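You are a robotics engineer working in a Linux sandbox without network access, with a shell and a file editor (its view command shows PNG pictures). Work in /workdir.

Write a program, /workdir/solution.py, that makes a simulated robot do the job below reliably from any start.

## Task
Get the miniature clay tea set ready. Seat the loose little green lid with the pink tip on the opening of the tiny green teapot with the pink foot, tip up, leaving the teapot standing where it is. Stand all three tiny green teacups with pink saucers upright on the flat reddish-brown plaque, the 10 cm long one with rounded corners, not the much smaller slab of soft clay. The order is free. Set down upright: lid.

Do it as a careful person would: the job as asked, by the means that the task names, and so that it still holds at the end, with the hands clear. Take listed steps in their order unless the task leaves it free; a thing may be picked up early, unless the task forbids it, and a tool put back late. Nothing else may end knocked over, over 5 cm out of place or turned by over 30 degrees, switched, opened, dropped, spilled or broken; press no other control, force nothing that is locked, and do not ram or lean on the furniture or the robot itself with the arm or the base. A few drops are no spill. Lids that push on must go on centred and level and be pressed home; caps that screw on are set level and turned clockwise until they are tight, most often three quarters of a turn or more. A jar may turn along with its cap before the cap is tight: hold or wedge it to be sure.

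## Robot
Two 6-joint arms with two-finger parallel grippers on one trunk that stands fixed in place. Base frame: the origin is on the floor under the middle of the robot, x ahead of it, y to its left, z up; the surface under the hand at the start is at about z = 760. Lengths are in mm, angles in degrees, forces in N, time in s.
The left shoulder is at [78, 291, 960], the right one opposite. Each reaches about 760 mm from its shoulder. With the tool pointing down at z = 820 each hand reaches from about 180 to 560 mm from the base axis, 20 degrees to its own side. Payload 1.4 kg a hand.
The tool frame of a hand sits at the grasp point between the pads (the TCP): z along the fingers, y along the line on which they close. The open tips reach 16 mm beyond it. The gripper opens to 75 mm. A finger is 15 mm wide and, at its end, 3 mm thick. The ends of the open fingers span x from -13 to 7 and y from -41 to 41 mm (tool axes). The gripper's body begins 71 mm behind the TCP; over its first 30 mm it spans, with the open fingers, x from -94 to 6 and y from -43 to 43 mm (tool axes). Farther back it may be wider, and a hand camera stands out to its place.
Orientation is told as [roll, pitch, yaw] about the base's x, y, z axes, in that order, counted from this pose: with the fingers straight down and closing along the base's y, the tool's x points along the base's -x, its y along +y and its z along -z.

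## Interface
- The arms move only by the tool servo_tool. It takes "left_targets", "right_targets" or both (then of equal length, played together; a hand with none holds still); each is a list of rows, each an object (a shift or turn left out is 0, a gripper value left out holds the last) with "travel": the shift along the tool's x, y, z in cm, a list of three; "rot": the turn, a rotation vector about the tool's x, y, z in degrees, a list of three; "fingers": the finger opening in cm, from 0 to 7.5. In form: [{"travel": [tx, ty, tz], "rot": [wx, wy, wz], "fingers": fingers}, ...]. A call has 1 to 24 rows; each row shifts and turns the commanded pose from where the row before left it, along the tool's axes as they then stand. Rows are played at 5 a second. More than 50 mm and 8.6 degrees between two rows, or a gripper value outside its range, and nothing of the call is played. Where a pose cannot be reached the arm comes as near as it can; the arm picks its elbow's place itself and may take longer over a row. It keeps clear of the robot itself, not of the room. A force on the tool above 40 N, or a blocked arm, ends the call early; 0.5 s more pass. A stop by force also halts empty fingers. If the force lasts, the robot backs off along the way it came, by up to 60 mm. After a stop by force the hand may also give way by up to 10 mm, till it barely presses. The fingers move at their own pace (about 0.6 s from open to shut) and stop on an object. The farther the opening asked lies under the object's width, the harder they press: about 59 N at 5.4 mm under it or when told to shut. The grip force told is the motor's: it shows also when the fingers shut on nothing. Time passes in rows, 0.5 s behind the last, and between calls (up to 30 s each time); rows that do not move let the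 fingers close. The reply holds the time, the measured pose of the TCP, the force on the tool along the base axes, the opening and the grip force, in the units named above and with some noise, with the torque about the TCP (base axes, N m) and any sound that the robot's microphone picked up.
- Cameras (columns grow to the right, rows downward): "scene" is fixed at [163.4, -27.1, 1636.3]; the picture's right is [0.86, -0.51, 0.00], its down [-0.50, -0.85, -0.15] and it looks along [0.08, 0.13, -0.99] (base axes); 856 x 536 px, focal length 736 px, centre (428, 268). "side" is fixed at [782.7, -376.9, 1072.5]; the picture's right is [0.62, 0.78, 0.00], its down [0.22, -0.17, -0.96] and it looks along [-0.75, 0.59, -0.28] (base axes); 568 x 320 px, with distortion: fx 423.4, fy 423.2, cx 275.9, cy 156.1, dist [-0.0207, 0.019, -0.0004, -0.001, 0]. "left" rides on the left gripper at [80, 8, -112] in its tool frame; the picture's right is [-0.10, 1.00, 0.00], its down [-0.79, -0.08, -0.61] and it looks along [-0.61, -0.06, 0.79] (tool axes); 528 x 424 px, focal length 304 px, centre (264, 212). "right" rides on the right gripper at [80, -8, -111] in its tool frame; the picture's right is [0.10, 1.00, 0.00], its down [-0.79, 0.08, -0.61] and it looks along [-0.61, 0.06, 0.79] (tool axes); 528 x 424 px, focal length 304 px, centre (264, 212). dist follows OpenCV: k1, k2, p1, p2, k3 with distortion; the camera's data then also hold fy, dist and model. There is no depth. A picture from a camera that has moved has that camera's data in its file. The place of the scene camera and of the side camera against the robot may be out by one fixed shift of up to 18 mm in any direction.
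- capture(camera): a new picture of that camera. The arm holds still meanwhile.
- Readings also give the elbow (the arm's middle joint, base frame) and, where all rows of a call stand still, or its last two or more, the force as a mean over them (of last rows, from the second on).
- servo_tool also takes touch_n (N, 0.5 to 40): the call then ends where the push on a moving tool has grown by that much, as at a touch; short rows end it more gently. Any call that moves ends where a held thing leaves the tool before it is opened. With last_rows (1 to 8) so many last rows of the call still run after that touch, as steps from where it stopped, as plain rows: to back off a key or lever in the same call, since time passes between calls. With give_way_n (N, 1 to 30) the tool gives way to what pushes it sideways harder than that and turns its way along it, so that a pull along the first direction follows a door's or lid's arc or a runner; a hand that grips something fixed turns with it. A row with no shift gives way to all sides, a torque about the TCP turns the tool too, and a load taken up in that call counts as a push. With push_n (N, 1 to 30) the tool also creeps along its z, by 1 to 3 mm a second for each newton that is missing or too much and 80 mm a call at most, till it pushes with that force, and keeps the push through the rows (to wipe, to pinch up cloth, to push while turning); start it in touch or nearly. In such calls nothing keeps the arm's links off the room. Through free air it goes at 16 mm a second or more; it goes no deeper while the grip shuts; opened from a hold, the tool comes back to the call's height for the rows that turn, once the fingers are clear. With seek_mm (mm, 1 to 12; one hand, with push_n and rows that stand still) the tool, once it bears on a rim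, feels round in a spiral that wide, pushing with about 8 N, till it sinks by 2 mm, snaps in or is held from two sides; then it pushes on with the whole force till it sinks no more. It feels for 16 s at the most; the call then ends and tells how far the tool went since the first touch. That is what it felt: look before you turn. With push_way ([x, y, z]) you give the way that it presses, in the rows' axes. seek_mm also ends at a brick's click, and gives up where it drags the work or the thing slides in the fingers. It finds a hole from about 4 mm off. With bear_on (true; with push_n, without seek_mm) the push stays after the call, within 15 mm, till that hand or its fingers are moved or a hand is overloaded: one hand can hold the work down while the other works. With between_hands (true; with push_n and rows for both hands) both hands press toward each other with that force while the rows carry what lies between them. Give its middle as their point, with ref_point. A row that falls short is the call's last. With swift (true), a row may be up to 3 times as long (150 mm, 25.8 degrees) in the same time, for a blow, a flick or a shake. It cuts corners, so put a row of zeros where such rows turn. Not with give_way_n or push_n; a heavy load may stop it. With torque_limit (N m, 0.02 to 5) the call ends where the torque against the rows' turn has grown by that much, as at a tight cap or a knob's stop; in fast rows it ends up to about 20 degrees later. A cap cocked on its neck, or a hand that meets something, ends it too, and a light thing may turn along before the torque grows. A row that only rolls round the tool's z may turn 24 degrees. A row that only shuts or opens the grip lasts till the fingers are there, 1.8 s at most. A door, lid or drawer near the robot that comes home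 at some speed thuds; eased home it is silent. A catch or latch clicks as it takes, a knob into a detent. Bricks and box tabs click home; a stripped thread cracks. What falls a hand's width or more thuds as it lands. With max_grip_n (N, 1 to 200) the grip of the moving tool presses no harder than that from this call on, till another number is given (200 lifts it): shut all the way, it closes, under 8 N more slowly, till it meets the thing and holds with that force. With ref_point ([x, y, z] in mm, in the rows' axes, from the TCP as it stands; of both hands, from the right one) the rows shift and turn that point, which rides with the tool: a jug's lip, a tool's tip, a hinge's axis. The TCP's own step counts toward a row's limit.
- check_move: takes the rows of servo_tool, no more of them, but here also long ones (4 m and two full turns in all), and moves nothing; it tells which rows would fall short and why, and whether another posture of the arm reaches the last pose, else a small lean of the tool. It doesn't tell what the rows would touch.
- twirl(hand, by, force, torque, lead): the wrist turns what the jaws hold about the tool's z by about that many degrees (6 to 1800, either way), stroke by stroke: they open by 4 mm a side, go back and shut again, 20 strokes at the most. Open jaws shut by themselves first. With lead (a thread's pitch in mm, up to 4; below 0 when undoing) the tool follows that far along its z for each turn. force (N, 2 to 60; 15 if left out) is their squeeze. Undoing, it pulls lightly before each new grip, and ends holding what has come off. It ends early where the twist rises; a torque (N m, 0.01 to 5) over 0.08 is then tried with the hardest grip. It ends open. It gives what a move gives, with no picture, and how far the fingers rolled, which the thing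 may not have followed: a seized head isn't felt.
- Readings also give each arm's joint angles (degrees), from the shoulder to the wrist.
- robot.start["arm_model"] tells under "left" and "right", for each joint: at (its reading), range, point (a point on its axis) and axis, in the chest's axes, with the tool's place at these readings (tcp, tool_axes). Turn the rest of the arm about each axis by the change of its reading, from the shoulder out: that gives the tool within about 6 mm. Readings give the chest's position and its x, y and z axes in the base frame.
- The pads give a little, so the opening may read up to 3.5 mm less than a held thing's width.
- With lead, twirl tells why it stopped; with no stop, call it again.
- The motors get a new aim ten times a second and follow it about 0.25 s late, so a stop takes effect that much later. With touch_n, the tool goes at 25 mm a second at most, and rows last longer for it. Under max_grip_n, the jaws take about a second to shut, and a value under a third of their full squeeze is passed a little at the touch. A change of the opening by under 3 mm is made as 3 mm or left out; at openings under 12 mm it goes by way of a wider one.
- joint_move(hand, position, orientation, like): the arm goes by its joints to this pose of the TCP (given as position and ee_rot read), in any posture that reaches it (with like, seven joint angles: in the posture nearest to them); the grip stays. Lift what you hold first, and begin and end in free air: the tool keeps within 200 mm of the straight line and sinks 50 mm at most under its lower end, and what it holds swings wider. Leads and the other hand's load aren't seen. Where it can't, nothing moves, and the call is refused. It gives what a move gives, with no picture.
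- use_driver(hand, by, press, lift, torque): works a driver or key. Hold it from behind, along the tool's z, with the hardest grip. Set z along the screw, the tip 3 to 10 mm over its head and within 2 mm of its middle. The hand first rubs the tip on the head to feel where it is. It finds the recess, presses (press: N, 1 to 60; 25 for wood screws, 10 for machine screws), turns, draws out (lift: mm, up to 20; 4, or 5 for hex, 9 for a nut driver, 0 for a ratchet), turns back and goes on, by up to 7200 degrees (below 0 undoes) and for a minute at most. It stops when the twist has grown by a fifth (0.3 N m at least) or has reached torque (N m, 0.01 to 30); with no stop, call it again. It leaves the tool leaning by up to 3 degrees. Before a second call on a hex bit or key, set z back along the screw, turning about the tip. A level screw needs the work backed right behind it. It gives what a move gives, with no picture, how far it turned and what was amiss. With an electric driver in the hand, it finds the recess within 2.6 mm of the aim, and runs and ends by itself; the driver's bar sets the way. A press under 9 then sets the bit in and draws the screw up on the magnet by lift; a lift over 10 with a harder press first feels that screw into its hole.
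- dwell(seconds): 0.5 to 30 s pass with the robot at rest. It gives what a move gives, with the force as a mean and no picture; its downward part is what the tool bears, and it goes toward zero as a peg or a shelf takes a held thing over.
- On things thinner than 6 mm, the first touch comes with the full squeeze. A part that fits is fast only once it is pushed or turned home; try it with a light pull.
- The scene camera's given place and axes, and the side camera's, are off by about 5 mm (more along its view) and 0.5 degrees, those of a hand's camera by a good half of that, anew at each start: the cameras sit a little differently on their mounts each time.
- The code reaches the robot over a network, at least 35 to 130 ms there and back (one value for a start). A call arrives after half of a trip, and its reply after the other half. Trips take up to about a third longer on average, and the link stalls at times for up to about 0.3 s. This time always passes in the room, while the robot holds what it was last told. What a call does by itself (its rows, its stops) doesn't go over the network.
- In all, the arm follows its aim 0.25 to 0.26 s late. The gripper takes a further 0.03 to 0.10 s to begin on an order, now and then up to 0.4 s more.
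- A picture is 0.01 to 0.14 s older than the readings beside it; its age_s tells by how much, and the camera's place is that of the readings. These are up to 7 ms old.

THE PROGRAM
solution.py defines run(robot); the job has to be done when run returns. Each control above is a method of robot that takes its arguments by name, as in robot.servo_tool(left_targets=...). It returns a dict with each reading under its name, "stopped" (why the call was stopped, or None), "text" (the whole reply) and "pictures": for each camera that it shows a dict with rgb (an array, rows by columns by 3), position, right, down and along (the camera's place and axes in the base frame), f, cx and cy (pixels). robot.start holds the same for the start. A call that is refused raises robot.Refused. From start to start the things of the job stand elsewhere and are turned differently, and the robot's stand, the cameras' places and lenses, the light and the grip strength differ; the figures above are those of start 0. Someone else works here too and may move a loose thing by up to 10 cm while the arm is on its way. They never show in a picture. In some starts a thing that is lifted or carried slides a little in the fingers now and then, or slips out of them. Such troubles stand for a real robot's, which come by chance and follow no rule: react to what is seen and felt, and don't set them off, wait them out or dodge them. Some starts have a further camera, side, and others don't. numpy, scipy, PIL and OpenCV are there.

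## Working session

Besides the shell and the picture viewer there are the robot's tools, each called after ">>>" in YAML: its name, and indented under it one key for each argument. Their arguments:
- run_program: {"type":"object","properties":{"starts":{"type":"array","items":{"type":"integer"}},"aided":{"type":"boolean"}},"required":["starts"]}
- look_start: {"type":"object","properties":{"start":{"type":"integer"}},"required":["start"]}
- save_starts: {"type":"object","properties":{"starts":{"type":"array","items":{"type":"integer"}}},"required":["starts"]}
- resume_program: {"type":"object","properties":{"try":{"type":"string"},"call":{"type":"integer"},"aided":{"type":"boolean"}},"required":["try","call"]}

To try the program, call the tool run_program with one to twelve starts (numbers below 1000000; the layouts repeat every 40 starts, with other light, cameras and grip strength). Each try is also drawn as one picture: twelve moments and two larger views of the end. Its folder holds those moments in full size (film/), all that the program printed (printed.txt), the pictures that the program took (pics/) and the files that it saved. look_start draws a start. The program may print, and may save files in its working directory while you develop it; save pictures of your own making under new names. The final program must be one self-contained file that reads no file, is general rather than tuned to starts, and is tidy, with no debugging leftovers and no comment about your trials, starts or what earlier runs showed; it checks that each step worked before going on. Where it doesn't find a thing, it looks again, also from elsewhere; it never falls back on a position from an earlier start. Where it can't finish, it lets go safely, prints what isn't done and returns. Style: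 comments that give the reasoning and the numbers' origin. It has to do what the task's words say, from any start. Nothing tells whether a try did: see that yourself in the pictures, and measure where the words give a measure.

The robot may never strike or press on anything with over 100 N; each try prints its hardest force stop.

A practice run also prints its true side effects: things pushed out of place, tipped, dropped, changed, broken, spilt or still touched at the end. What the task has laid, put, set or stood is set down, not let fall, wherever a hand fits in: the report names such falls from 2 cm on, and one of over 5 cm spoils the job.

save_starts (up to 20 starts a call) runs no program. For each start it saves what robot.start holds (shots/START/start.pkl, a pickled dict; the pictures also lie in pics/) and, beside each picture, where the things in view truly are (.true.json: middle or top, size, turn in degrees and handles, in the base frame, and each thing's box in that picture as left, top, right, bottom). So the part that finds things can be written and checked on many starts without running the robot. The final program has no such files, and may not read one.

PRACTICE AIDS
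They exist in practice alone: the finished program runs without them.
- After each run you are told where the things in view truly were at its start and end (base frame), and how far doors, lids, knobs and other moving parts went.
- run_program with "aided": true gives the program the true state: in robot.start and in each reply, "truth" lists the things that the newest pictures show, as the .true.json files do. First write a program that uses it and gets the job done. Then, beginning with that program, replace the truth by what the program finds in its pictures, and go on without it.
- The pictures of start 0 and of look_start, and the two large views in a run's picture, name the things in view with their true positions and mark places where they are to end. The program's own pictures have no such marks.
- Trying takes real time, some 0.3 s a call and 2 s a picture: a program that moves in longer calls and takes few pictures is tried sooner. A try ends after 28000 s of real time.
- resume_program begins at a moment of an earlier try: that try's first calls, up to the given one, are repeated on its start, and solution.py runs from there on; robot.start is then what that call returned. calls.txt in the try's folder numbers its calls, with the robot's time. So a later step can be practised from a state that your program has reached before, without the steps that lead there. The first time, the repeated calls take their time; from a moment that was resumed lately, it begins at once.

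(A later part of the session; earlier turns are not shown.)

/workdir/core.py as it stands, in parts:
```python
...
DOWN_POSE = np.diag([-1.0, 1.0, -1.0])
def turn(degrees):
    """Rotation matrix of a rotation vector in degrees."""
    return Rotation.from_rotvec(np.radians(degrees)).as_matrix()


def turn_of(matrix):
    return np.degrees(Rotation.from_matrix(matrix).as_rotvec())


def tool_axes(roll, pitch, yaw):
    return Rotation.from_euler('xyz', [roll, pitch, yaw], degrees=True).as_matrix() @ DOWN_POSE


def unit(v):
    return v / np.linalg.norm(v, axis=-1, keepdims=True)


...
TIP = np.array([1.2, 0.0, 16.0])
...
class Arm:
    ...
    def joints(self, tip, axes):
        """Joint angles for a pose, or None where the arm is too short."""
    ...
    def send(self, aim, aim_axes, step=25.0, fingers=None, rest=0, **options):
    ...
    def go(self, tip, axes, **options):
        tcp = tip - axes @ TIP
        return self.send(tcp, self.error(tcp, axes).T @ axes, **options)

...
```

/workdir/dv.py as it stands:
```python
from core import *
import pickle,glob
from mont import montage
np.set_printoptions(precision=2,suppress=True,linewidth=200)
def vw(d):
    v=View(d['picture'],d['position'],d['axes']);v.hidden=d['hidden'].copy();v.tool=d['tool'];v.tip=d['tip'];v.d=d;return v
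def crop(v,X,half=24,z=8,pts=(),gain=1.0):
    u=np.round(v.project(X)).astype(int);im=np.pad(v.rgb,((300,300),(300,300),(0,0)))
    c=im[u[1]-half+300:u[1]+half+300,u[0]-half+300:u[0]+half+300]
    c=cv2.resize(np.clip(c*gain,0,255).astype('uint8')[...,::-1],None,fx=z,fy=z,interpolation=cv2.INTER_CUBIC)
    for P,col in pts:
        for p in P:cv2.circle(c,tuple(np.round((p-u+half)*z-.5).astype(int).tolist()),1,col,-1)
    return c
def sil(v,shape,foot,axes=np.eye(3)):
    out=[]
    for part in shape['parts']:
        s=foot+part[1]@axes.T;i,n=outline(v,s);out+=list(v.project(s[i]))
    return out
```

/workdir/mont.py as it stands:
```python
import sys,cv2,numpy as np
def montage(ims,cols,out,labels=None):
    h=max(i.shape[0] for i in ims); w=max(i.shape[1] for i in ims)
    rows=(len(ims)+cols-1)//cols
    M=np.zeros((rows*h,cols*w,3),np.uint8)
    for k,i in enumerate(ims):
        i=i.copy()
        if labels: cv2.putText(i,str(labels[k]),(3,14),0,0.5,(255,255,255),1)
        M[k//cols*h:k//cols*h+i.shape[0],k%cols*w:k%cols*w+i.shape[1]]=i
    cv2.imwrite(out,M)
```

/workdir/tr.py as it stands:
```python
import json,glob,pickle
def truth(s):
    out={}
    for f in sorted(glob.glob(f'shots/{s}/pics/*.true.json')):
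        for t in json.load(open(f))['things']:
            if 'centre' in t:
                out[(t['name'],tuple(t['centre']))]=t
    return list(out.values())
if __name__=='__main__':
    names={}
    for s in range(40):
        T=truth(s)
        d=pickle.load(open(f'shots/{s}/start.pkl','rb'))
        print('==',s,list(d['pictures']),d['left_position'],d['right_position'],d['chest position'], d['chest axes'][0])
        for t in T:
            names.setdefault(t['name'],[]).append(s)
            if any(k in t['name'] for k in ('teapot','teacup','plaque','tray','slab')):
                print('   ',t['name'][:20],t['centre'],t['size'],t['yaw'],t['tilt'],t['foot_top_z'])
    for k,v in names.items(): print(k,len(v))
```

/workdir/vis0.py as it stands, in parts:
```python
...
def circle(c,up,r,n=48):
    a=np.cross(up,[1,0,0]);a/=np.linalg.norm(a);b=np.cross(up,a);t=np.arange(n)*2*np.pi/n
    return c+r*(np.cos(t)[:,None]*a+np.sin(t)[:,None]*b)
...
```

View /workdir/v/a.png

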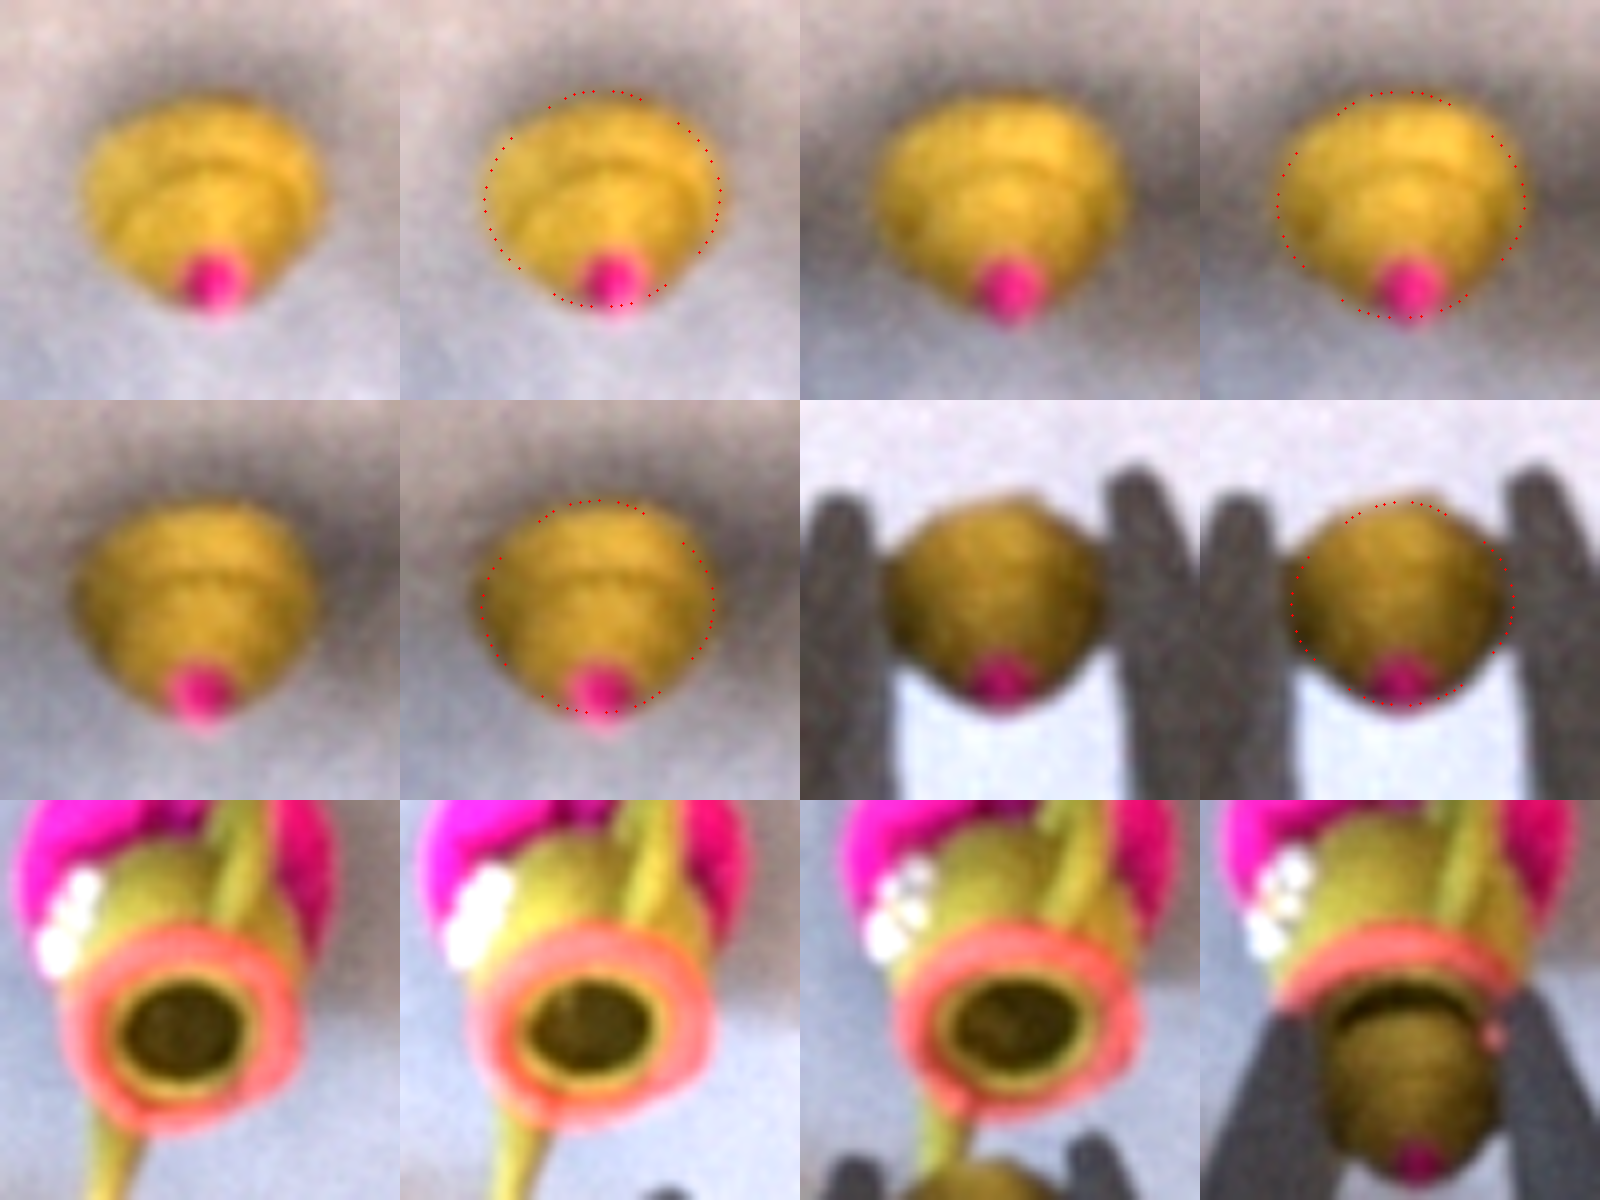

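```bash
cd /workdir && head -50 runs/007_start17/calls.txt | cut -c1-110 | tail -24; cat > an12.py <<'E'
from dv import *
class R:pass
r=R();r.start=pickle.load(open('shots/17/start.pkl','rb'))
Lf,Rt=Arm(r,'left'),Arm(r,'right')
print(Lf.limits)
def ax(x,z):
    z=unit(np.array(z,float));x=np.array(x,float);x=unit(x-z*(x@z));return np.c_[x,np.cross(z,x),z]
O=np.array([340,0,960.])
for xr in ([1,0,0],[-1,0,0],[0,0,1],[0,0,-1]):
  for zr in ([0,1,0],[.4,1,0],[1,1,0]):
    a=ax(xr,zr);tcp=O-a@[70,-8,-62];print(xr,zr,Rt.joints(tcp+a@TIP,a))
for xl,zl in (([0,-1,0],[0,0,-1]),([0,-1,1],[0,-1,-1]),([0,0,1],[0,-1,0]),([0,0,-1],[0,-1,0]),([1,0,0],[0,-1,0])):
    print(xl,zl,Lf.joints(O,ax(xl,zl)))
E
python an12.py
```

```text
27 25.2 s capture
28 26.8 s servo_tool
29 26.9 s capture
30 29.6 s servo_tool
31 31.0 s servo_tool
32 31.1 s capture
33 31.2 s capture
34 32.8 s servo_tool
35 32.8 s capture
36 34.2 s servo_tool
37 34.3 s capture
38 35.7 s servo_tool
39 35.7 s capture
40 37.1 s servo_tool
41 37.2 s capture
42 38.6 s servo_tool
43 38.7 s capture
44 39.7 s servo_tool
45 39.8 s capture
46 40.8 s servo_tool
47 40.9 s capture
48 41.9 s servo_tool
49 41.9 s capture
50 42.9 s servo_tool
[[-148.  173.]
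 [ -88.  118.]
 [   2.  175.]
 [ -88.   88.]
 [   2.  178.]
 [-118.  118.]]
[1, 0, 0] [0, 1, 0] [ 49.72  25.04 157.09 -92.17  49.73 -89.98]
[1, 0, 0] [0.4, 1, 0] [ 61.14  26.93 151.47 -88.45  82.95 -90.  ]
[1, 0, 0] [1, 1, 0] [ 67.75  31.81 138.98 -80.83 112.76 -90.02]
[-1, 0, 0] [0, 1, 0] [ 26.43  42.15 109.65 -61.84  26.43  90.03]
[-1, 0, 0] [0.4, 1, 0] [ 24.87  34.27 125.83 -70.15  46.68  90.02]
[-1, 0, 0] [1, 1, 0] [ 26.93  26.75 141.46 -78.25  71.94  90.01]
[0, 0, 1] [0, 1, 0] [ 34.21  58.79 128.51 -97.34  34.22 180.02]
[0, 0, 1] [0.4, 1, 0] [  38.85   58.38  135.28 -103.71   60.65  180.01]
[0, 0, 1] [1, 1, 0] [  46.17   58.47  138.28 -106.79   91.17  179.99]
[0, 0, -1] [0, 1, 0] [ 35.76   7.89 131.62 -49.55  35.76   0.02]
[0, 0, -1] [0.4, 1, 0] [ 41.42   3.14 136.97 -50.14  63.23   0.01]
[0, 0, -1] [1, 1, 0] [ 49.17   2.07 138.09 -50.21  94.17  -0.01]
[0, -1, 0] [0, 0, -1] [ 42.29  23.82  76.56  79.62  90.   132.3 ]
[0, -1, 1] [0, -1, -1] [ 26.4    6.49 120.04  29.49  50.71 125.07]
[0, 0, 1] [0, -1, 0] [ 22.77  39.5  144.75 -94.25  22.78 180.  ]
[0, 0, -1] [0, -1, 0] [ 22.78  15.16 144.75 -69.91  22.78   0.  ]
[1, 0, 0] [0, -1, 0] [ 26.6   22.75 155.75 -88.5   26.6  -90.  ]
```

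```bash
cd /workdir && cat > src/dev_close.py <<'E'

import pickle
def ax(x,z):
    z=unit(np.array(z,float));x=np.array(x,float);x=unit(x-z*(x@z));return np.c_[x,np.cross(z,x),z]
def jm(robot,h,p,a):
    r=robot.joint_move(hand=h,position=list(map(float,p)),orientation=Rotation.from_matrix(a@DOWN_POSE).as_euler('xyz',degrees=True).tolist())
    print(h,r[h+'_position'],r[h+'_ee_rot'],r['stopped']);return r
def run(robot):
    O=np.array([340,0,960.]);out=[]
    jm(robot,'right',[300,-250,1000],tool_axes(0,0,0))
    jm(robot,'left',[340,220,980],tool_axes(0,0,0))
    for ar,als in ((ax([-1,1,0],[1,1,0]),[ax([-1,-1,0],[.1,.1,-1]),ax([-1,-1,0],[-.2,-.2,-1])]),(ax([-1,0,0],[0,1,0]),[ax([0,0,-1],[0,-1,0]),ax([0,0,-1],[0,-1,-.35])])):
        jm(robot,'right',O-ar@[70,-8,-62]-ar[:,2]*100,ar)
        for k,al in enumerate(als):
            jm(robot,'left',O-al@TIP,al)
            if k==0:jm(robot,'right',O-ar@[70,-8,-66],ar)
            out.append(robot.capture(camera='right')['pictures']['right'])
        jm(robot,'right',O-ar@[70,-8,-62]-ar[:,2]*100,ar)
        jm(robot,'left',[340,220,980],tool_axes(0,0,0))
    pickle.dump(out,open('close.pkl','wb'))
E
cat core.py src/dev_close.py > solution.py
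```

```text
(no output)
```

>>> resume_program:
  try: "007_start17"
  call: 29
  aided: true

```text
start 17: the program ran to its end; ended at 44 s after 18 calls; force stops 0; side effects: teapot lid is still touched; picture: runs/008_start17/film.png
truly, at the start (base frame, mm): clay teapot lid middle [360.0, 259.0, 766.0], turned 84.0 degrees; clay teapot middle [482.0, 164.0, 771.0], turned -42.0 degrees; clay teacup with pressed-on saucer middle [462.0, -118.0, 770.0], turned -70.0 degrees; clay base plaque top [330.0, 50.0, 766.0], turned -90.0 degrees; clay teacup with pressed-on saucer middle [465.0, -86.0, 769.0], turned -128.0 degrees; clay teacup with pressed-on saucer middle [462.0, -54.0, 769.0], turned -78.0 degrees; clay base plaque middle [330.0, 50.0, 763.0], turned -90.0 degrees; orange clay figurine middle [462.0, 67.0, 779.0], turned -90.0 degrees; clay ox middle [489.0, 73.0, 787.0], turned -90.0 degrees; clay watermelon half middle [533.0, 74.0, 800.0], turned -90.0 degrees; clay watermelon half middle [530.0, 64.0, 800.0], turned -90.0 degrees; clay watermelon middle [534.0, 52.0, 804.0], turned -90.0 degrees; small wooden tray middle [465.0, -85.0, 764.0], turned -90.0 degrees; clay strawberry middle [548.0, 71.0, 801.0], turned -90.0 degrees; clay fruit cart middle [546.0, 61.0, 780.0], turned -90.0 degrees; clay orange middle [559.0, 72.0, 803.0], turned -90.0 degrees
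truly, at the end (base frame, mm): clay teapot lid middle [339.0, 219.0, 967.0], turned 98.0 degrees; clay teapot middle [482.0, 164.0, 771.0], turned -42.0 degrees; clay teacup with pressed-on saucer middle [462.0, -118.0, 770.0], turned -70.0 degrees; clay base plaque top [330.0, 50.0, 766.0], turned -90.0 degrees; clay teacup with pressed-on saucer middle [465.0, -86.0, 769.0], turned -128.0 degrees; clay teacup with pressed-on saucer middle [462.0, -54.0, 769.0], turned -78.0 degrees; small wooden tray middle [465.0, -85.0, 764.0], turned -90.0 degrees; orange clay figurine middle [462.0, 67.0, 779.0], turned -90.0 degrees; clay watermelon middle [534.0, 52.0, 804.0], turned -90.0 degrees; clay watermelon half middle [530.0, 64.0, 800.0], turned -90.0 degrees; clay ox middle [489.0, 73.0, 787.0], turned -90.0 degrees; clay watermelon half middle [533.0, 74.0, 800.0], turned -90.0 degrees; clay strawberry middle [548.0, 71.0, 801.0], turned -90.0 degrees; clay base plaque middle [330.0, 50.0, 763.0], turned -90.0 degrees; clay fruit cart middle [546.0, 61.0, 780.0], turned -90.0 degrees; clay orange middle [559.0, 72.0, 803.0], turned -90.0 degrees
truly, parts that move: clay house door turns from 0 (shut) to 100 (open) degrees: 38 at the start, 38 to 38 on the way, 38 at the end
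right [303.4, -249.3, 998.9] [0.0, -0.2, 0.2] None
left [338.7, 220.8, 975.5] [-0.3, 0.7, 0.0] None
right [364.9, -75.0, 971.4] [89.8, -0.5, -45.0] None
left [338.6, -0.7, 977.9] [-0.6, -7.9, 44.9] None
right [434.1, -4.5, 971.5] [90.5, -0.2, -44.9] None
left [343.9, 3.8, 978.4] [-0.2, 15.2, 45.2] None
right [364.7, -74.8, 966.8] [88.9, 0.4, -45.0] None
left [342.1, 219.0, 979.1] [0.0, 0.0, 0.1] None
right [407.7, -37.2, 971.8] [90.1, -0.4, 0.0] None
left [340.5, 14.3, 963.9] [114.8, -89.4, 155.2] None
right [407.2, 65.3, 972.4] [90.3, -0.2, 0.2] None
left [338.4, 17.1, 960.2] [-3.1, -70.3, -86.9] None
right [412.6, -38.0, 962.4] [89.7, 1.2, -0.4] None
left [337.9, 221.5, 979.4] [0.4, -0.1, -0.4] None
```

```bash
cd /workdir && cat > an13.py <<'E'
from dv import *
P=pickle.load(open('runs/008_start17/close.pkl','rb'))
montage([np.asarray(p['rgb'])[...,::-1] for p in P],2,'v/a.png')
E
python an13.py
```

```text
(no output)
```

View /workdir/v/a.png

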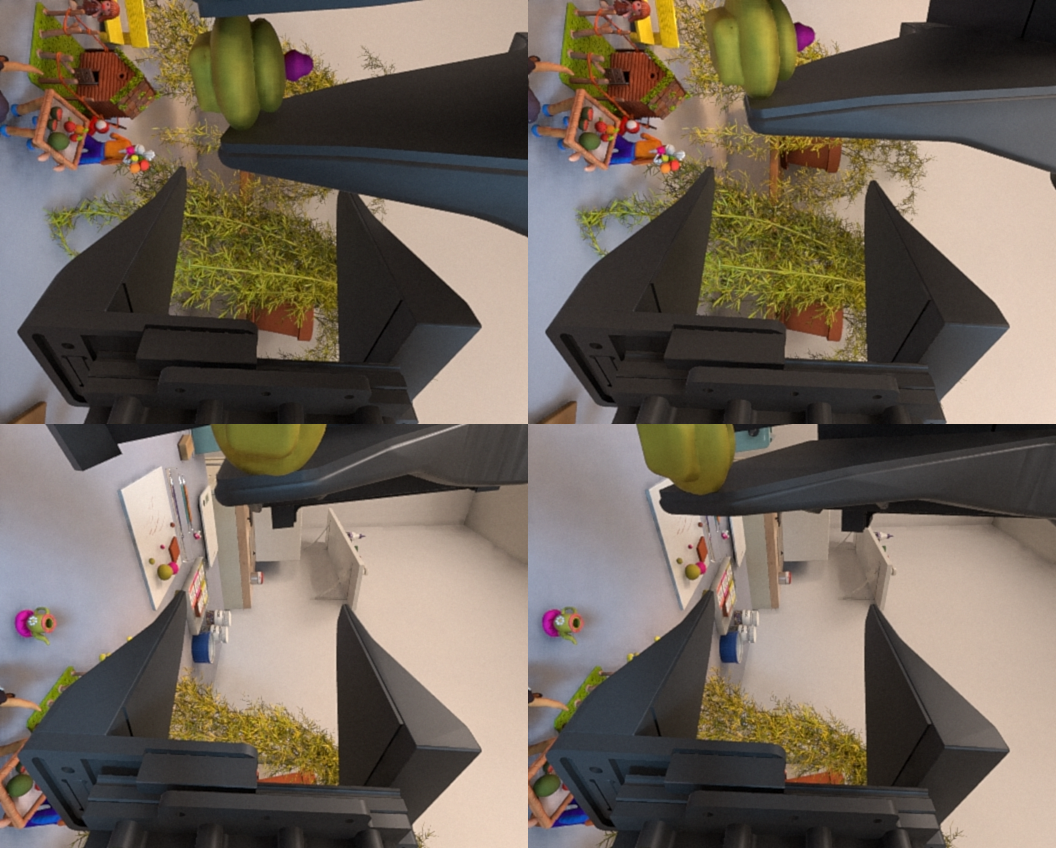

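```bash
cd /workdir && sed -i 's/\[70,-8,-66\]/[50,-8,-72]/; s/;return r$/;return r/; s/    print(h,r.*return r/    return r/' src/dev_close.py && cat core.py src/dev_close.py > solution.py; grep -n "50,-8" solution.py
```

```text
357:            if k==0:jm(robot,'right',O-ar@[50,-8,-72],ar)
```

>>> resume_program:
  try: "007_start17"
  call: 29
  aided: true

```text
start 17: the program crashed; ended at 41 s after 15 calls; force stops 0; side effects: teapot lid is still touched; picture: runs/009_start17/film.png
truly, at the start (base frame, mm): clay teapot lid middle [360.0, 259.0, 766.0], turned 84.0 degrees; clay teapot middle [482.0, 164.0, 771.0], turned -42.0 degrees; clay teacup with pressed-on saucer middle [462.0, -118.0, 770.0], turned -70.0 degrees; clay base plaque top [330.0, 50.0, 766.0], turned -90.0 degrees; clay teacup with pressed-on saucer middle [465.0, -86.0, 769.0], turned -128.0 degrees; clay teacup with pressed-on saucer middle [462.0, -54.0, 769.0], turned -78.0 degrees; clay base plaque middle [330.0, 50.0, 763.0], turned -90.0 degrees; orange clay figurine middle [462.0, 67.0, 779.0], turned -90.0 degrees; clay ox middle [489.0, 73.0, 787.0], turned -90.0 degrees; clay watermelon half middle [533.0, 74.0, 800.0], turned -90.0 degrees; clay watermelon half middle [530.0, 64.0, 800.0], turned -90.0 degrees; clay watermelon middle [534.0, 52.0, 804.0], turned -90.0 degrees; small wooden tray middle [465.0, -85.0, 764.0], turned -90.0 degrees; clay strawberry middle [548.0, 71.0, 801.0], turned -90.0 degrees; clay fruit cart middle [546.0, 61.0, 780.0], turned -90.0 degrees; clay orange middle [559.0, 72.0, 803.0], turned -90.0 degrees
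truly, at the end (base frame, mm): clay teapot lid middle [334.0, -5.0, 975.0], turned 3.0 degrees; clay teapot middle [482.0, 164.0, 771.0], turned -42.0 degrees; clay teacup with pressed-on saucer middle [462.0, -118.0, 770.0], turned -70.0 degrees; clay teacup with pressed-on saucer middle [465.0, -86.0, 769.0], turned -128.0 degrees; clay teacup with pressed-on saucer middle [462.0, -54.0, 769.0], turned -78.0 degrees; orange clay figurine middle [462.0, 67.0, 779.0], turned -90.0 degrees; clay ox middle [489.0, 73.0, 787.0], turned -90.0 degrees; clay base plaque middle [330.0, 50.0, 763.0], turned -90.0 degrees; clay watermelon half middle [530.0, 64.0, 800.0], turned -90.0 degrees; clay watermelon middle [534.0, 52.0, 804.0], turned -90.0 degrees; clay watermelon half middle [533.0, 74.0, 800.0], turned -90.0 degrees; clay strawberry middle [548.0, 71.0, 801.0], turned -90.0 degrees; clay apple middle [555.0, 63.0, 802.0], turned -90.0 degrees; clay fruit cart middle [546.0, 61.0, 780.0], turned -90.0 degrees; clay orange middle [559.0, 72.0, 803.0], turned -90.0 degrees; clay balloon seller figurine middle [594.0, 62.0, 807.0], turned -90.0 degrees
Traceback (most recent call last):
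  File "solution.py", line 356, in run
    jm(robot,'left',O-al@TIP,al)
    ~~^^^^^^^^^^^^^^^^^^^^^^^^^^
  File "solution.py", line 347, in jm
    r=robot.joint_move(hand=h,position=list(map(float,p)),orientation=Rotation.from_matrix(a@DOWN_POSE).as_euler('xyz',degrees=True).tolist())
Refused: it found no way there; nothing moved
```

```bash
cd /workdir && cat > an13.py <<'E'
from dv import *
P=pickle.load(open('runs/009_start17/close.pkl','rb'))
montage([cv2.resize(np.clip(np.asarray(p['rgb'])[40:240,160:360,::-1]*1.5,0,255).astype('uint8'),None,fx=3,fy=3,interpolation=cv2.INTER_CUBIC) for p in P],2,'v/a.png')
E
python an13.py
```

```text
Traceback (most recent call last):
  File "/workdir/an13.py", line 2, in <module>
    P=pickle.load(open('runs/009_start17/close.pkl','rb'))
                  ~~~~^^^^^^^^^^^^^^^^^^^^^^^^^^^^^^^^^^^
FileNotFoundError: [Errno 2] No such file or directory: 'runs/009_start17/close.pkl'
```

View /workdir/v/a.png

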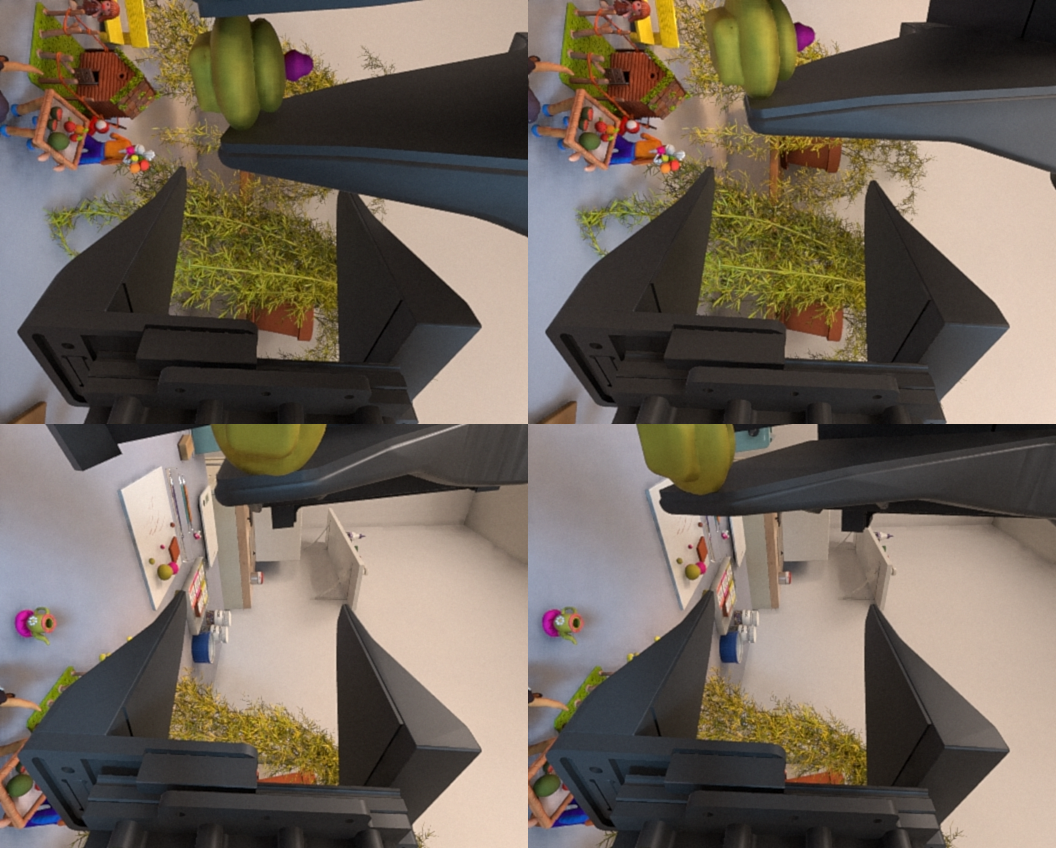

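```bash
cd /workdir && ls runs/009_start17/pics | tail -12; cat > an13.py <<'E'
from dv import *
F=sorted(glob.glob('runs/009_start17/pics/*right.png'))[-3:]
montage([cv2.resize(np.clip(cv2.imread(f)[60:260,160:360]*1.5,0,255).astype('uint8'),None,fx=2.6,fy=2.6,interpolation=cv2.INTER_CUBIC) for f in F],3,'v/a.png')
E
python an13.py
```

```text
035_left.json
035_left.png
042_right.json
042_right.png
044_right.json
044_right.png
051_right.json
051_right.png
```

View /workdir/v/a.png

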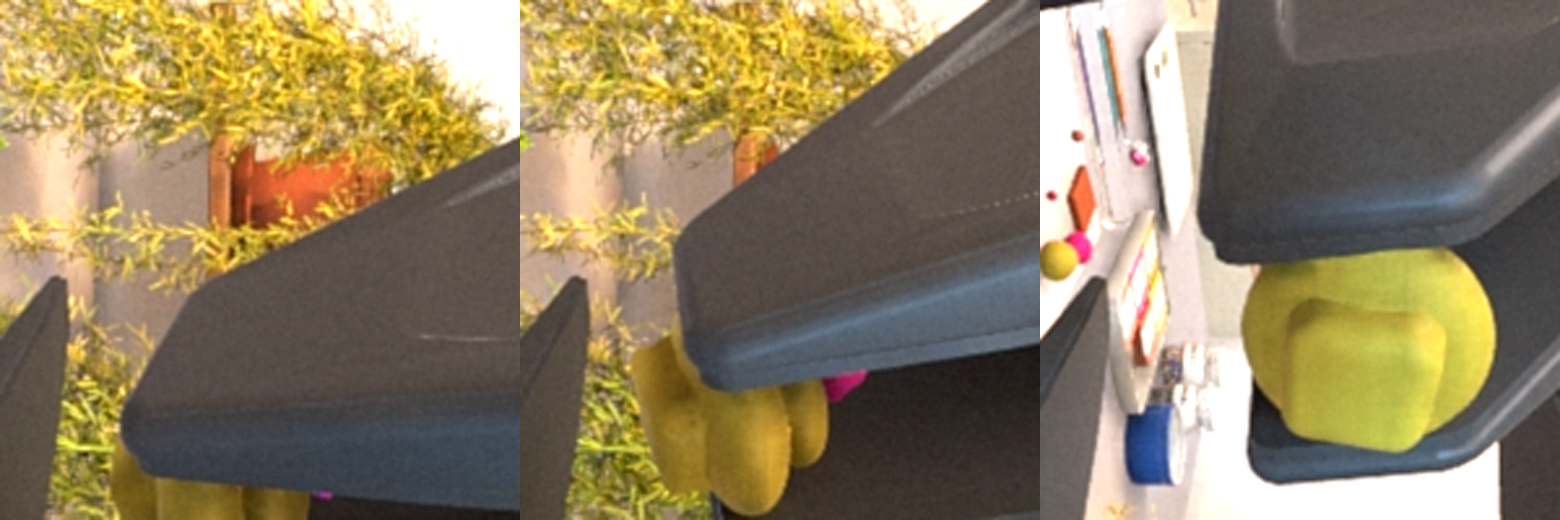

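```bash
cd /workdir && cat > an14.py <<'E'
from dv import *
from tr import truth
class R:pass
def need(A,p,dy=0):
    h=np.degrees(np.arctan2(*(p-A.pivots[0])[1::-1]))
    for lean in range(0,60,1):
        ok=True
        for dz in (0,30):
            q=A.joints(p+[0,0,dz],tool_axes(0,-lean,h+dy))
            ok&=q is not None and (q>A.limits[:,0]+5).all() and (q<A.limits[:,1]-5).all()
        if ok:return lean
    return 99
for s in range(40):
    r=R();r.start=pickle.load(open(f'shots/{s}/start.pkl','rb'));A,B=Arm(r,'left'),Arm(r,'right');T=truth(s)
    g=lambda n:[np.r_[t['centre'][:2],760.] for t in T if t['name'].startswith(n) and (n!='clay teapot' or t['name']==n)]
    o=f'{s:2d}'
    for n,z in (('clay teapot lid',3),('clay teapot',25),('clay teacup',8)):
        for p in g(n):o+=f" {n[-3:]}({p[0]:.0f},{p[1]:.0f}):{need(A,p+[0,0,z])}"+(f"/{need(B,p+[0,0,z])}" if n[-1]=='p' else '')
    print(o)
E
python an14.py
```

```text
 0 lid(258,226):0 pot(381,160):0 cup(420,-43):4/0 cup(415,-86):10/0 cup(368,-68):0/0
 1 lid(402,162):0 pot(483,263):0 cup(488,-129):28/0 cup(465,-86):18/0 cup(443,-46):8/0
 2 lid(265,170):0 pot(465,160):0 cup(463,-128):24/0 cup(465,-86):18/0 cup(485,-52):16/3
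 3 lid(344,304):0 pot(488,203):0 cup(455,-123):22/0 cup(465,-86):18/0 cup(462,-54):12/0
 4 lid(406,313):0 pot(563,165):10 cup(503,-121):29/0 cup(515,-86):26/5 cup(495,-45):17/5
 5 lid(292,144):0 pot(461,197):0 cup(451,-130):22/0 cup(465,-86):18/0 cup(442,-44):8/0
 6 lid(382,157):0 pot(516,135):2 cup(465,-122):23/0 cup(465,-86):18/0 cup(455,-41):9/0
 7 lid(303,242):0 pot(482,303):0 cup(462,-68):15/0 cup(465,-36):10/1 cup(462,-4):5/4
 8 lid(289,317):0 pot(386,246):0 cup(399,-79):6/0 cup(415,-36):2/0 cup(438,3):0/1
 9 lid(289,124):0 pot(469,253):0 cup(431,-121):18/0 cup(415,-86):10/0 cup(408,-41):2/0
10 lid(391,131):0 pot(417,251):0 cup(442,-121):20/0 cup(465,-86):18/0 cup(512,-45):20/9
11 lid(394,175):0 pot(492,180):0 cup(504,-172):37/0 cup(515,-136):33/1 cup(508,-96):26/3
12 lid(457,272):0 pot(525,245):0 cup(539,-72):28/11 cup(515,-36):19/10 cup(540,5):18/20
13 lid(402,251):0 pot(483,247):0 cup(533,-69):26/10 cup(515,-36):19/10 cup(525,5):16/17
14 lid(372,229):0 pot(495,97):1 cup(453,-176):30/0 cup(465,-136):25/0 cup(462,-104):20/0
15 lid(355,184):0 pot(435,170):0 cup(444,29):0/6 cup(465,-36):10/1 cup(441,-77):13/0
16 lid(338,139):0 pot(523,219):0 cup(512,-118):30/2 cup(515,-86):26/5 cup(494,-46):17/5
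17 lid(360,259):0 pot(482,164):0 cup(462,-118):22/0 cup(465,-86):18/0 cup(462,-54):12/0
18 lid(370,210):0 pot(481,157):0 cup(448,-125):21/0 cup(465,-86):18/0 cup(449,-44):9/0
19 lid(225,222):0 pot(384,306):0 cup(430,-79):11/0 cup(415,-36):2/0 cup(391,9):0/0
20 lid(364,189):0 pot(438,307):0 cup(487,-73):19/1 cup(465,-36):10/1 cup(462,-4):5/4
21 lid(351,154):0 pot(421,143):0 cup(464,-129):24/0 cup(465,-86):18/0 cup(481,-46):14/3
22 lid(351,366):0 pot(506,304):0 cup(462,-76):16/0 cup(465,-36):10/1 cup(456,-1):4/4
23 lid(367,152):0 pot(503,110):2 cup(524,-175):41/0 cup(515,-136):33/1 cup(518,-95):28/5
24 lid(350,67):0 pot(437,243):0 cup(412,-118):15/0 cup(415,-86):10/0 cup(396,-42):0/0
25 lid(375,281):0 pot(571,226):9 cup(494,-122):28/0 cup(515,-86):26/5 cup(500,-46):18/6
26 lid(372,136):0 pot(554,208):6 cup(492,-174):36/0 cup(515,-136):33/1 cup(535,-96):30/8
27 lid(404,202):0 pot(485,294):0 cup(472,-80):18/0 cup(465,-36):10/1 cup(489,-1):10/10
28 lid(281,212):0 pot(383,89):0 cup(430,-173):27/0 cup(415,-136):18/0 cup(436,-96):15/0
29 lid(292,235):0 pot(496,281):0 cup(411,-77):8/0 cup(415,-36):2/0 cup(412,-4):0/0
30 lid(359,229):0 pot(583,299):10 cup(512,-68):23/6 cup(515,-36):19/10 cup(558,-13):24/21
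31 lid(369,259):0 pot(508,245):0 cup(534,-130):35/5 cup(515,-86):26/5 cup(512,-54):21/8
32 lid(331,292):0 pot(434,211):0 cup(480,-118):25/0 cup(465,-86):18/0 cup(449,-50):10/0
33 lid(273,294):0 pot(368,112):0 cup(433,-123):19/0 cup(415,-86):10/0 cup(406,-41):1/0
34 lid(398,156):0 pot(529,201):1 cup(482,-177):35/0 cup(465,-136):25/0 cup(478,-98):21/0
35 lid(400,366):0 pot(507,245):0 cup(512,-68):23/6 cup(515,-36):19/10 cup(500,2):12/12
36 lid(325,97):0 pot(550,214):5 cup(527,-172):41/1 cup(515,-136):33/1 cup(527,-97):29/7
37 lid(402,162):0 pot(481,160):0 cup(451,-126):22/0 cup(465,-86):18/0 cup(482,-44):14/3
38 lid(353,113):0 pot(506,187):0 cup(495,-175):36/0 cup(515,-136):33/1 cup(512,-104):28/3
39 lid(245,229):0 pot(517,224):0 cup(454,-122):21/0 cup(465,-86):18/0 cup(442,-44):8/0
```

```bash
cd /workdir && cat > src/dev_probe.py <<'E'

import pickle
def jac(A):
    q=A.joints(A.tcp+A.read_axes@TIP,A.read_axes)-A.at
    R=np.eye(3);t=np.zeros(3);cols=[];tip=A.tcp+A.read_axes@TIP
    for a,p,d in zip(A.joint_axes,A.pivots,q):
        aw,pw=R@a,R@p+t;cols.append(np.r_[np.radians(1)*np.cross(aw,tip-pw),aw])
        T=turn(aw*d);R,t=T@R,T@(t-pw)+pw
    return np.array(cols).T
def state(A):return A.tcp+A.read_axes@TIP,A.read_axes
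def lag(A,J):return np.linalg.solve(J,np.r_[A.aim+A.aim_axes@TIP-A.tcp-A.read_axes@TIP,turn_of(A.aim_axes@A.read_axes.T)])
def jn(A,J,dq,**k):
    d=J@dq;ax=turn(d[3:])@A.aim_axes;return A.send(A.aim+A.aim_axes@TIP+d[:3]-ax@TIP,ax,**k)
def run(robot):
    A=Arm(robot,'left');A.go(np.array([480,220,860.]),tool_axes(0,-3,-10),rest=1,fingers=12);J=jac(A);log=[]
    for j in range(5):
        A.send(A.tcp.copy(),A.read_axes.copy());s=.5/np.linalg.norm(J[:3,j]);t0=state(A)[0];c=0
        for d in [1]*22+[-1]*40+[1]*22:
            dq=np.zeros(6);dq[j]=d*s;c+=d*.5;r=jn(A,J,dq);log.append((j,c,state(A)[0]-t0,lag(A,J),r['left_joint angles']))
    pickle.dump((J,log),open('log.pkl','wb'))
E
cat core.py src/dev_probe.py > solution.py
```

```text
(no output)
```

>>> run_program:
  starts: [17]
  aided: true

```text
start 17: the program ran to its end; ended at 332 s after 426 calls; force stops 0; side effects: none; picture: runs/010_start17/film.png
truly, at the start (base frame, mm): clay teapot lid middle [360.0, 259.0, 766.0], turned 84.0 degrees; clay teapot middle [482.0, 164.0, 771.0], turned -42.0 degrees; clay teacup with pressed-on saucer middle [462.0, -118.0, 770.0], turned -70.0 degrees; clay base plaque top [330.0, 50.0, 766.0], turned -90.0 degrees; clay teacup with pressed-on saucer middle [465.0, -86.0, 769.0], turned -128.0 degrees; clay teacup with pressed-on saucer middle [462.0, -54.0, 769.0], turned -78.0 degrees; clay base plaque middle [330.0, 50.0, 763.0], turned -90.0 degrees; orange clay figurine middle [462.0, 67.0, 779.0], turned -90.0 degrees; clay ox middle [489.0, 73.0, 787.0], turned -90.0 degrees; clay watermelon half middle [533.0, 74.0, 800.0], turned -90.0 degrees; clay watermelon half middle [530.0, 64.0, 800.0], turned -90.0 degrees; clay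 watermelon middle [534.0, 52.0, 804.0], turned -90.0 degrees; small wooden tray middle [465.0, -85.0, 764.0], turned -90.0 degrees; clay strawberry middle [548.0, 71.0, 801.0], turned -90.0 degrees; clay fruit cart middle [546.0, 61.0, 780.0], turned -90.0 degrees; clay orange middle [559.0, 72.0, 803.0], turned -90.0 degrees
truly, at the end (base frame, mm): clay teapot lid middle [360.0, 259.0, 766.0], turned 84.0 degrees; clay teapot middle [482.0, 164.0, 771.0], turned -42.0 degrees; clay teacup with pressed-on saucer middle [462.0, -118.0, 770.0], turned -70.0 degrees; clay base plaque top [330.0, 50.0, 766.0], turned -90.0 degrees; clay teacup with pressed-on saucer middle [465.0, -86.0, 769.0], turned -128.0 degrees; clay teacup with pressed-on saucer middle [462.0, -54.0, 769.0], turned -78.0 degrees; blue clay figurine middle [585.0, 234.0, 782.0], turned -90.0 degrees; clay doll middle [594.0, 217.0, 784.0], turned -90.0 degrees; clay ox middle [489.0, 73.0, 787.0], turned -90.0 degrees; clay watermelon half middle [533.0, 74.0, 800.0], turned -90.0 degrees; clay house door middle [600.0, 147.0, 773.0], turned to 38.0 degrees (shut 0.0, open 100.0); orange clay figurine middle [462.0, 67.0, 779.0], turned -90.0 degrees; clay watermelon half middle [530.0, 64.0, 800.0], turned -90.0 degrees; clay strawberry middle [548.0, 71.0, 801.0], turned -90.0 degrees; pink clay figurine middle [612.0, 300.0, 783.0], turned -90.0 degrees; clay log house middle [604.0, 149.0, 797.0], turned -90.0 degrees
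truly, parts that move: clay house door turns from 0 (shut) to 100 (open) degrees: 38 at the start, 38 to 38 on the way, 38 at the end
```

```bash
cd /workdir && cat > an15.py <<'E'
from dv import *
import sys
J,log=pickle.load(open(sorted(glob.glob('runs/*/log.pkl'))[-1],'rb'));print(J)
ims=[]
for j in range(5):
    L=[l for l in log if l[0]==j];im=np.full((400,500,3),255,'uint8');u=unit(J[:3,j])
    c=np.array([l[1] for l in L]);d=np.array([l[2] for l in L]);al=d@u;off=np.linalg.norm(d-al[:,None]*u,axis=1)
    for g in range(-10,11,2):cv2.line(im,(250+g*20,0),(250+g*20,400),(225,)*3);cv2.line(im,(0,200+g*18),(500,200+g*18),(225,)*3)
    for y,col in((al,(255,0,0)),(off,(0,0,255))):
        P=np.c_[250+c*20,200-y*18].astype('i4');cv2.polylines(im,[P],False,col)
        for p in P:cv2.circle(im,tuple(p.tolist()),2,col,-1)
    cv2.putText(im,f'j{j}',(5,30),0,1,0);ims.append(im);print(j,L[21][3],L[61][3])
montage(ims,3,'v/a.png')
E
python an15.py
```

```text
[[-1.39 -1.63 -4.83 -4.43  0.6  -0.13]
 [-7.31  0.31  0.92  0.84  3.13 -0.78]
 [-0.   -7.09 -3.83  0.55 -0.   -0.  ]
 [ 0.    0.19  0.19  0.19  0.98 -0.05]
 [ 0.    0.98  0.98  0.98 -0.19  0.01]
 [-1.    0.    0.   -0.    0.05  1.  ]]
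0 [ 0.29  0.15 -0.08 -0.07  0.01  0.12] [-0.39  0.05 -0.04 -0.01 -0.11 -0.18]
1 [ 0.02  0.78 -0.29  0.02  0.01 -0.08] [ 0.13 -0.78 -0.26  0.01  0.1   0.03]
2 [ 0.17  0.11 -0.3   0.26  0.14  0.07] [ 0.07 -0.12 -0.19 -0.04 -0.02 -0.03]
3 [-0.08  0.09 -0.28  0.31 -0.05  0.02] [ 0.07 -0.05  0.55 -0.48 -0.04  0.07]
4 [ 0.12  0.09 -0.38  0.23  0.36  0.06] [-0.04  0.2  -0.5   0.35 -0.43  0.03]
```

View /workdir/v/a.png

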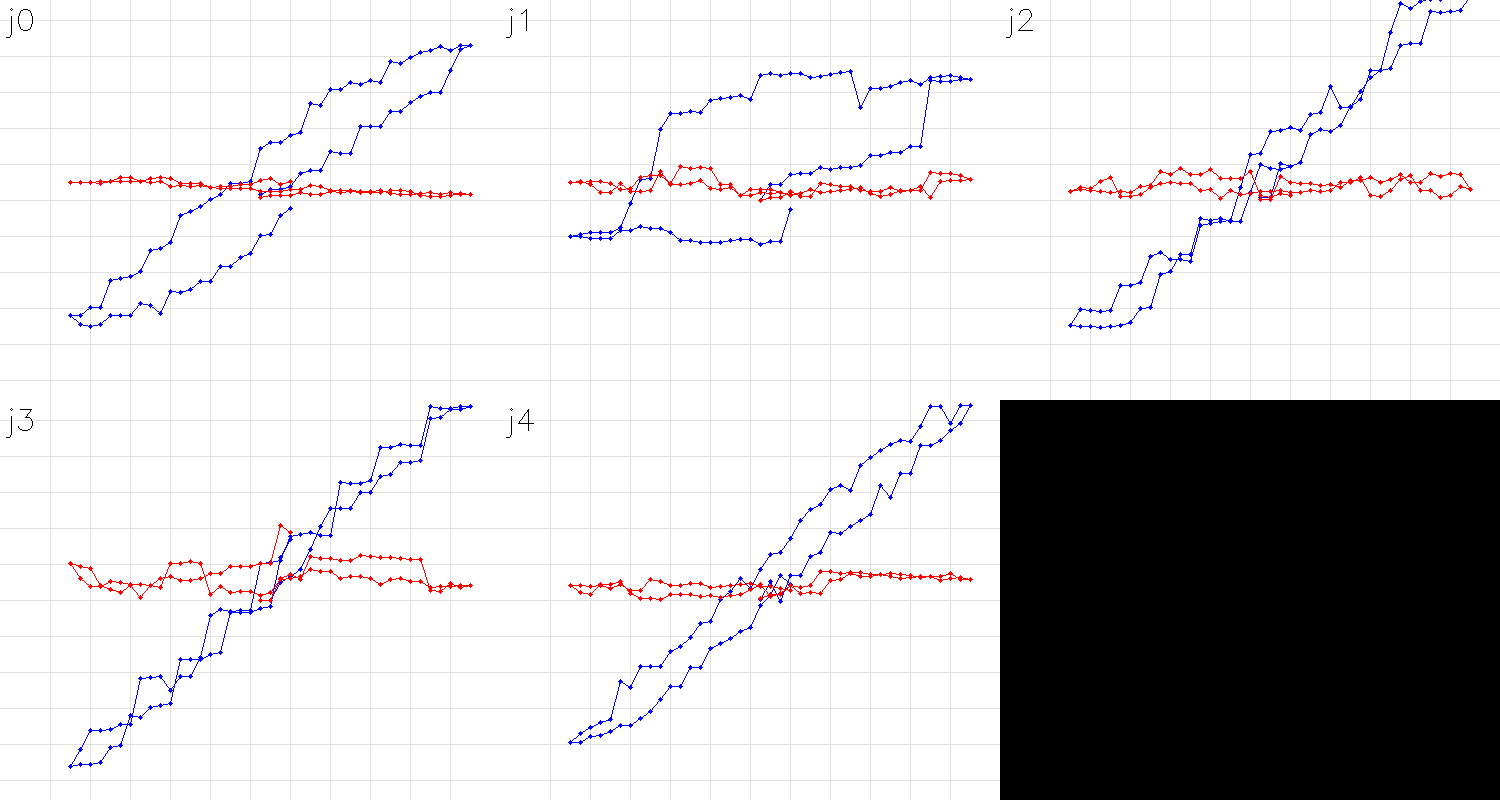

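```bash
cd /workdir && cat > an16.py <<'E'
from dv import *
J,log=pickle.load(open('runs/010_start17/log.pkl','rb'))
for j,sl in((3,slice(0,24)),(2,slice(4,24))):
    L=[l for l in log if l[0]==j];q0=np.array(L[0][4])
    for l in L[sl]:print(j,l[1],l[2],(np.array(l[4])-q0)[[0,1,3,4,5]])
E
python an16.py
```

```text
3 0.5 [0. 0. 0.] [0. 0. 0. 0. 0.]
3 1.0 [0. 0. 0.] [0. 0. 0. 0. 0.]
3 1.5 [-0.96  0.81 -0.9 ] [ 0.   0.   0.2 -0.1  0. ]
3 2.0 [-1.48 -0.09 -1.2 ] [ 0.1  0.   0.4 -0.1  0. ]
3 2.5 [-1.78  0.41 -0.9 ] [ 0.  -0.1  0.4  0.   0. ]
3 3.0 [-2.83  1.35 -1.9 ] [ 0.  -0.1  0.7 -0.1  0. ]
3 3.5 [-4.22  1.06 -1.79] [ 0.  -0.1  0.7  0.2  0. ]
3 4.0 [-5.    2.08 -1.39] [-0.1  0.   0.6  0.5  0. ]
3 4.5 [-5.1   1.58 -1.49] [0.  0.  0.6 0.5 0. ]
3 5.0 [-5.1   1.58 -1.49] [0.  0.  0.6 0.5 0. ]
3 5.5 [-6.05  1.49 -1.69] [0.  0.  0.6 0.7 0. ]
3 6.0 [-6.05  1.39 -1.69] [0.  0.  0.6 0.7 0. ]
3 6.5 [-6.91  1.6  -1.48] [0.  0.  0.6 0.9 0. ]
3 7.0 [-7.01  1.6  -1.48] [0.  0.  0.6 0.9 0. ]
3 7.5 [-7.84  0.9  -1.28] [ 0.1 -0.1  0.6  1.   0. ]
3 8.0 [-7.74  1.5  -1.28] [ 0.  -0.1  0.6  1.   0. ]
3 8.5 [-7.84  1.5  -1.28] [ 0.  -0.1  0.6  1.   0. ]
3 9.0 [-9.91  1.8   0.73] [ 0.   0.   0.2  2.  -0.1]
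3 9.5 [-9.91  2.1   0.83] [ 0.   0.   0.2  2.  -0.1]
3 10.0 [-10.53   1.14   1.03] [0.1 0.  0.2 2.1 0. ]
3 10.5 [-10.43   1.73   0.63] [0.  0.  0.2 2.1 0. ]
3 11.0 [-10.63   1.64   0.63] [ 0.1 -0.1  0.3  2.1  0. ]
3 10.5 [-10.63   1.64   0.63] [ 0.1 -0.1  0.3  2.1  0. ]
3 10.0 [-10.53   1.73   0.63] [0.  0.  0.2 2.1 0. ]
2 2.5 [-1.36 -0.39 -1.8 ] [ 0.1 -0.1  0.5 -0.3  0. ]
2 3.0 [-2.41  0.02 -2.9 ] [ 0.1 -0.1  0.8 -0.4  0. ]
2 3.5 [-2.77  0.03 -2.9 ] [ 0.1 -0.1  0.7 -0.2  0. ]
2 4.0 [-2.64  0.02 -2.9 ] [ 0.1 -0.1  0.8 -0.3  0. ]
2 4.5 [-2.94  0.12 -3.  ] [ 0.1 -0.1  0.9 -0.3  0. ]
2 5.0 [-3.59  0.03 -3.9 ] [ 0.1 -0.2  1.2 -0.5  0. ]
2 5.5 [-3.69  0.73 -4.3 ] [ 0.  -0.1  1.2 -0.5  0. ]
2 6.0 [-4.85  0.74 -5.39] [ 0.  -0.1  1.5 -0.6  0. ]
2 6.5 [-4.98  0.95 -5.19] [ 0.  -0.1  1.5 -0.5  0. ]
2 7.0 [-5.18  0.45 -5.29] [ 0.1 -0.1  1.6 -0.5  0. ]
2 7.5 [-6.33  0.06 -5.99] [ 0.1 -0.1  1.7 -0.5  0. ]
2 8.0 [-6.33  0.66 -5.99] [ 0.1 -0.2  1.7 -0.5  0. ]
2 8.5 [-6.33  0.66 -5.99] [ 0.1 -0.2  1.7 -0.5  0. ]
2 9.0 [-7.19  1.47 -7.59] [ 0.  -0.1  2.1 -0.6  0. ]
2 9.5 [-7.39  1.07 -7.39] [ 0.  -0.2  2.1 -0.6  0. ]
2 10.0 [-7.39  0.87 -7.49] [ 0.1 -0.2  2.2 -0.7  0. ]
2 10.5 [-7.49  0.87 -7.49] [ 0.1 -0.2  2.2 -0.7  0. ]
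2 11.0 [-8.57  2.05 -7.38] [-0.1 -0.1  2.1 -0.3 -0.1]
2 10.5 [-9.76  1.87 -6.78] [ 0.  -0.1  1.9  0.1 -0.1]
2 10.0 [-8.66  1.51 -7.08] [ 0.  -0.1  2.  -0.2  0.1]
```

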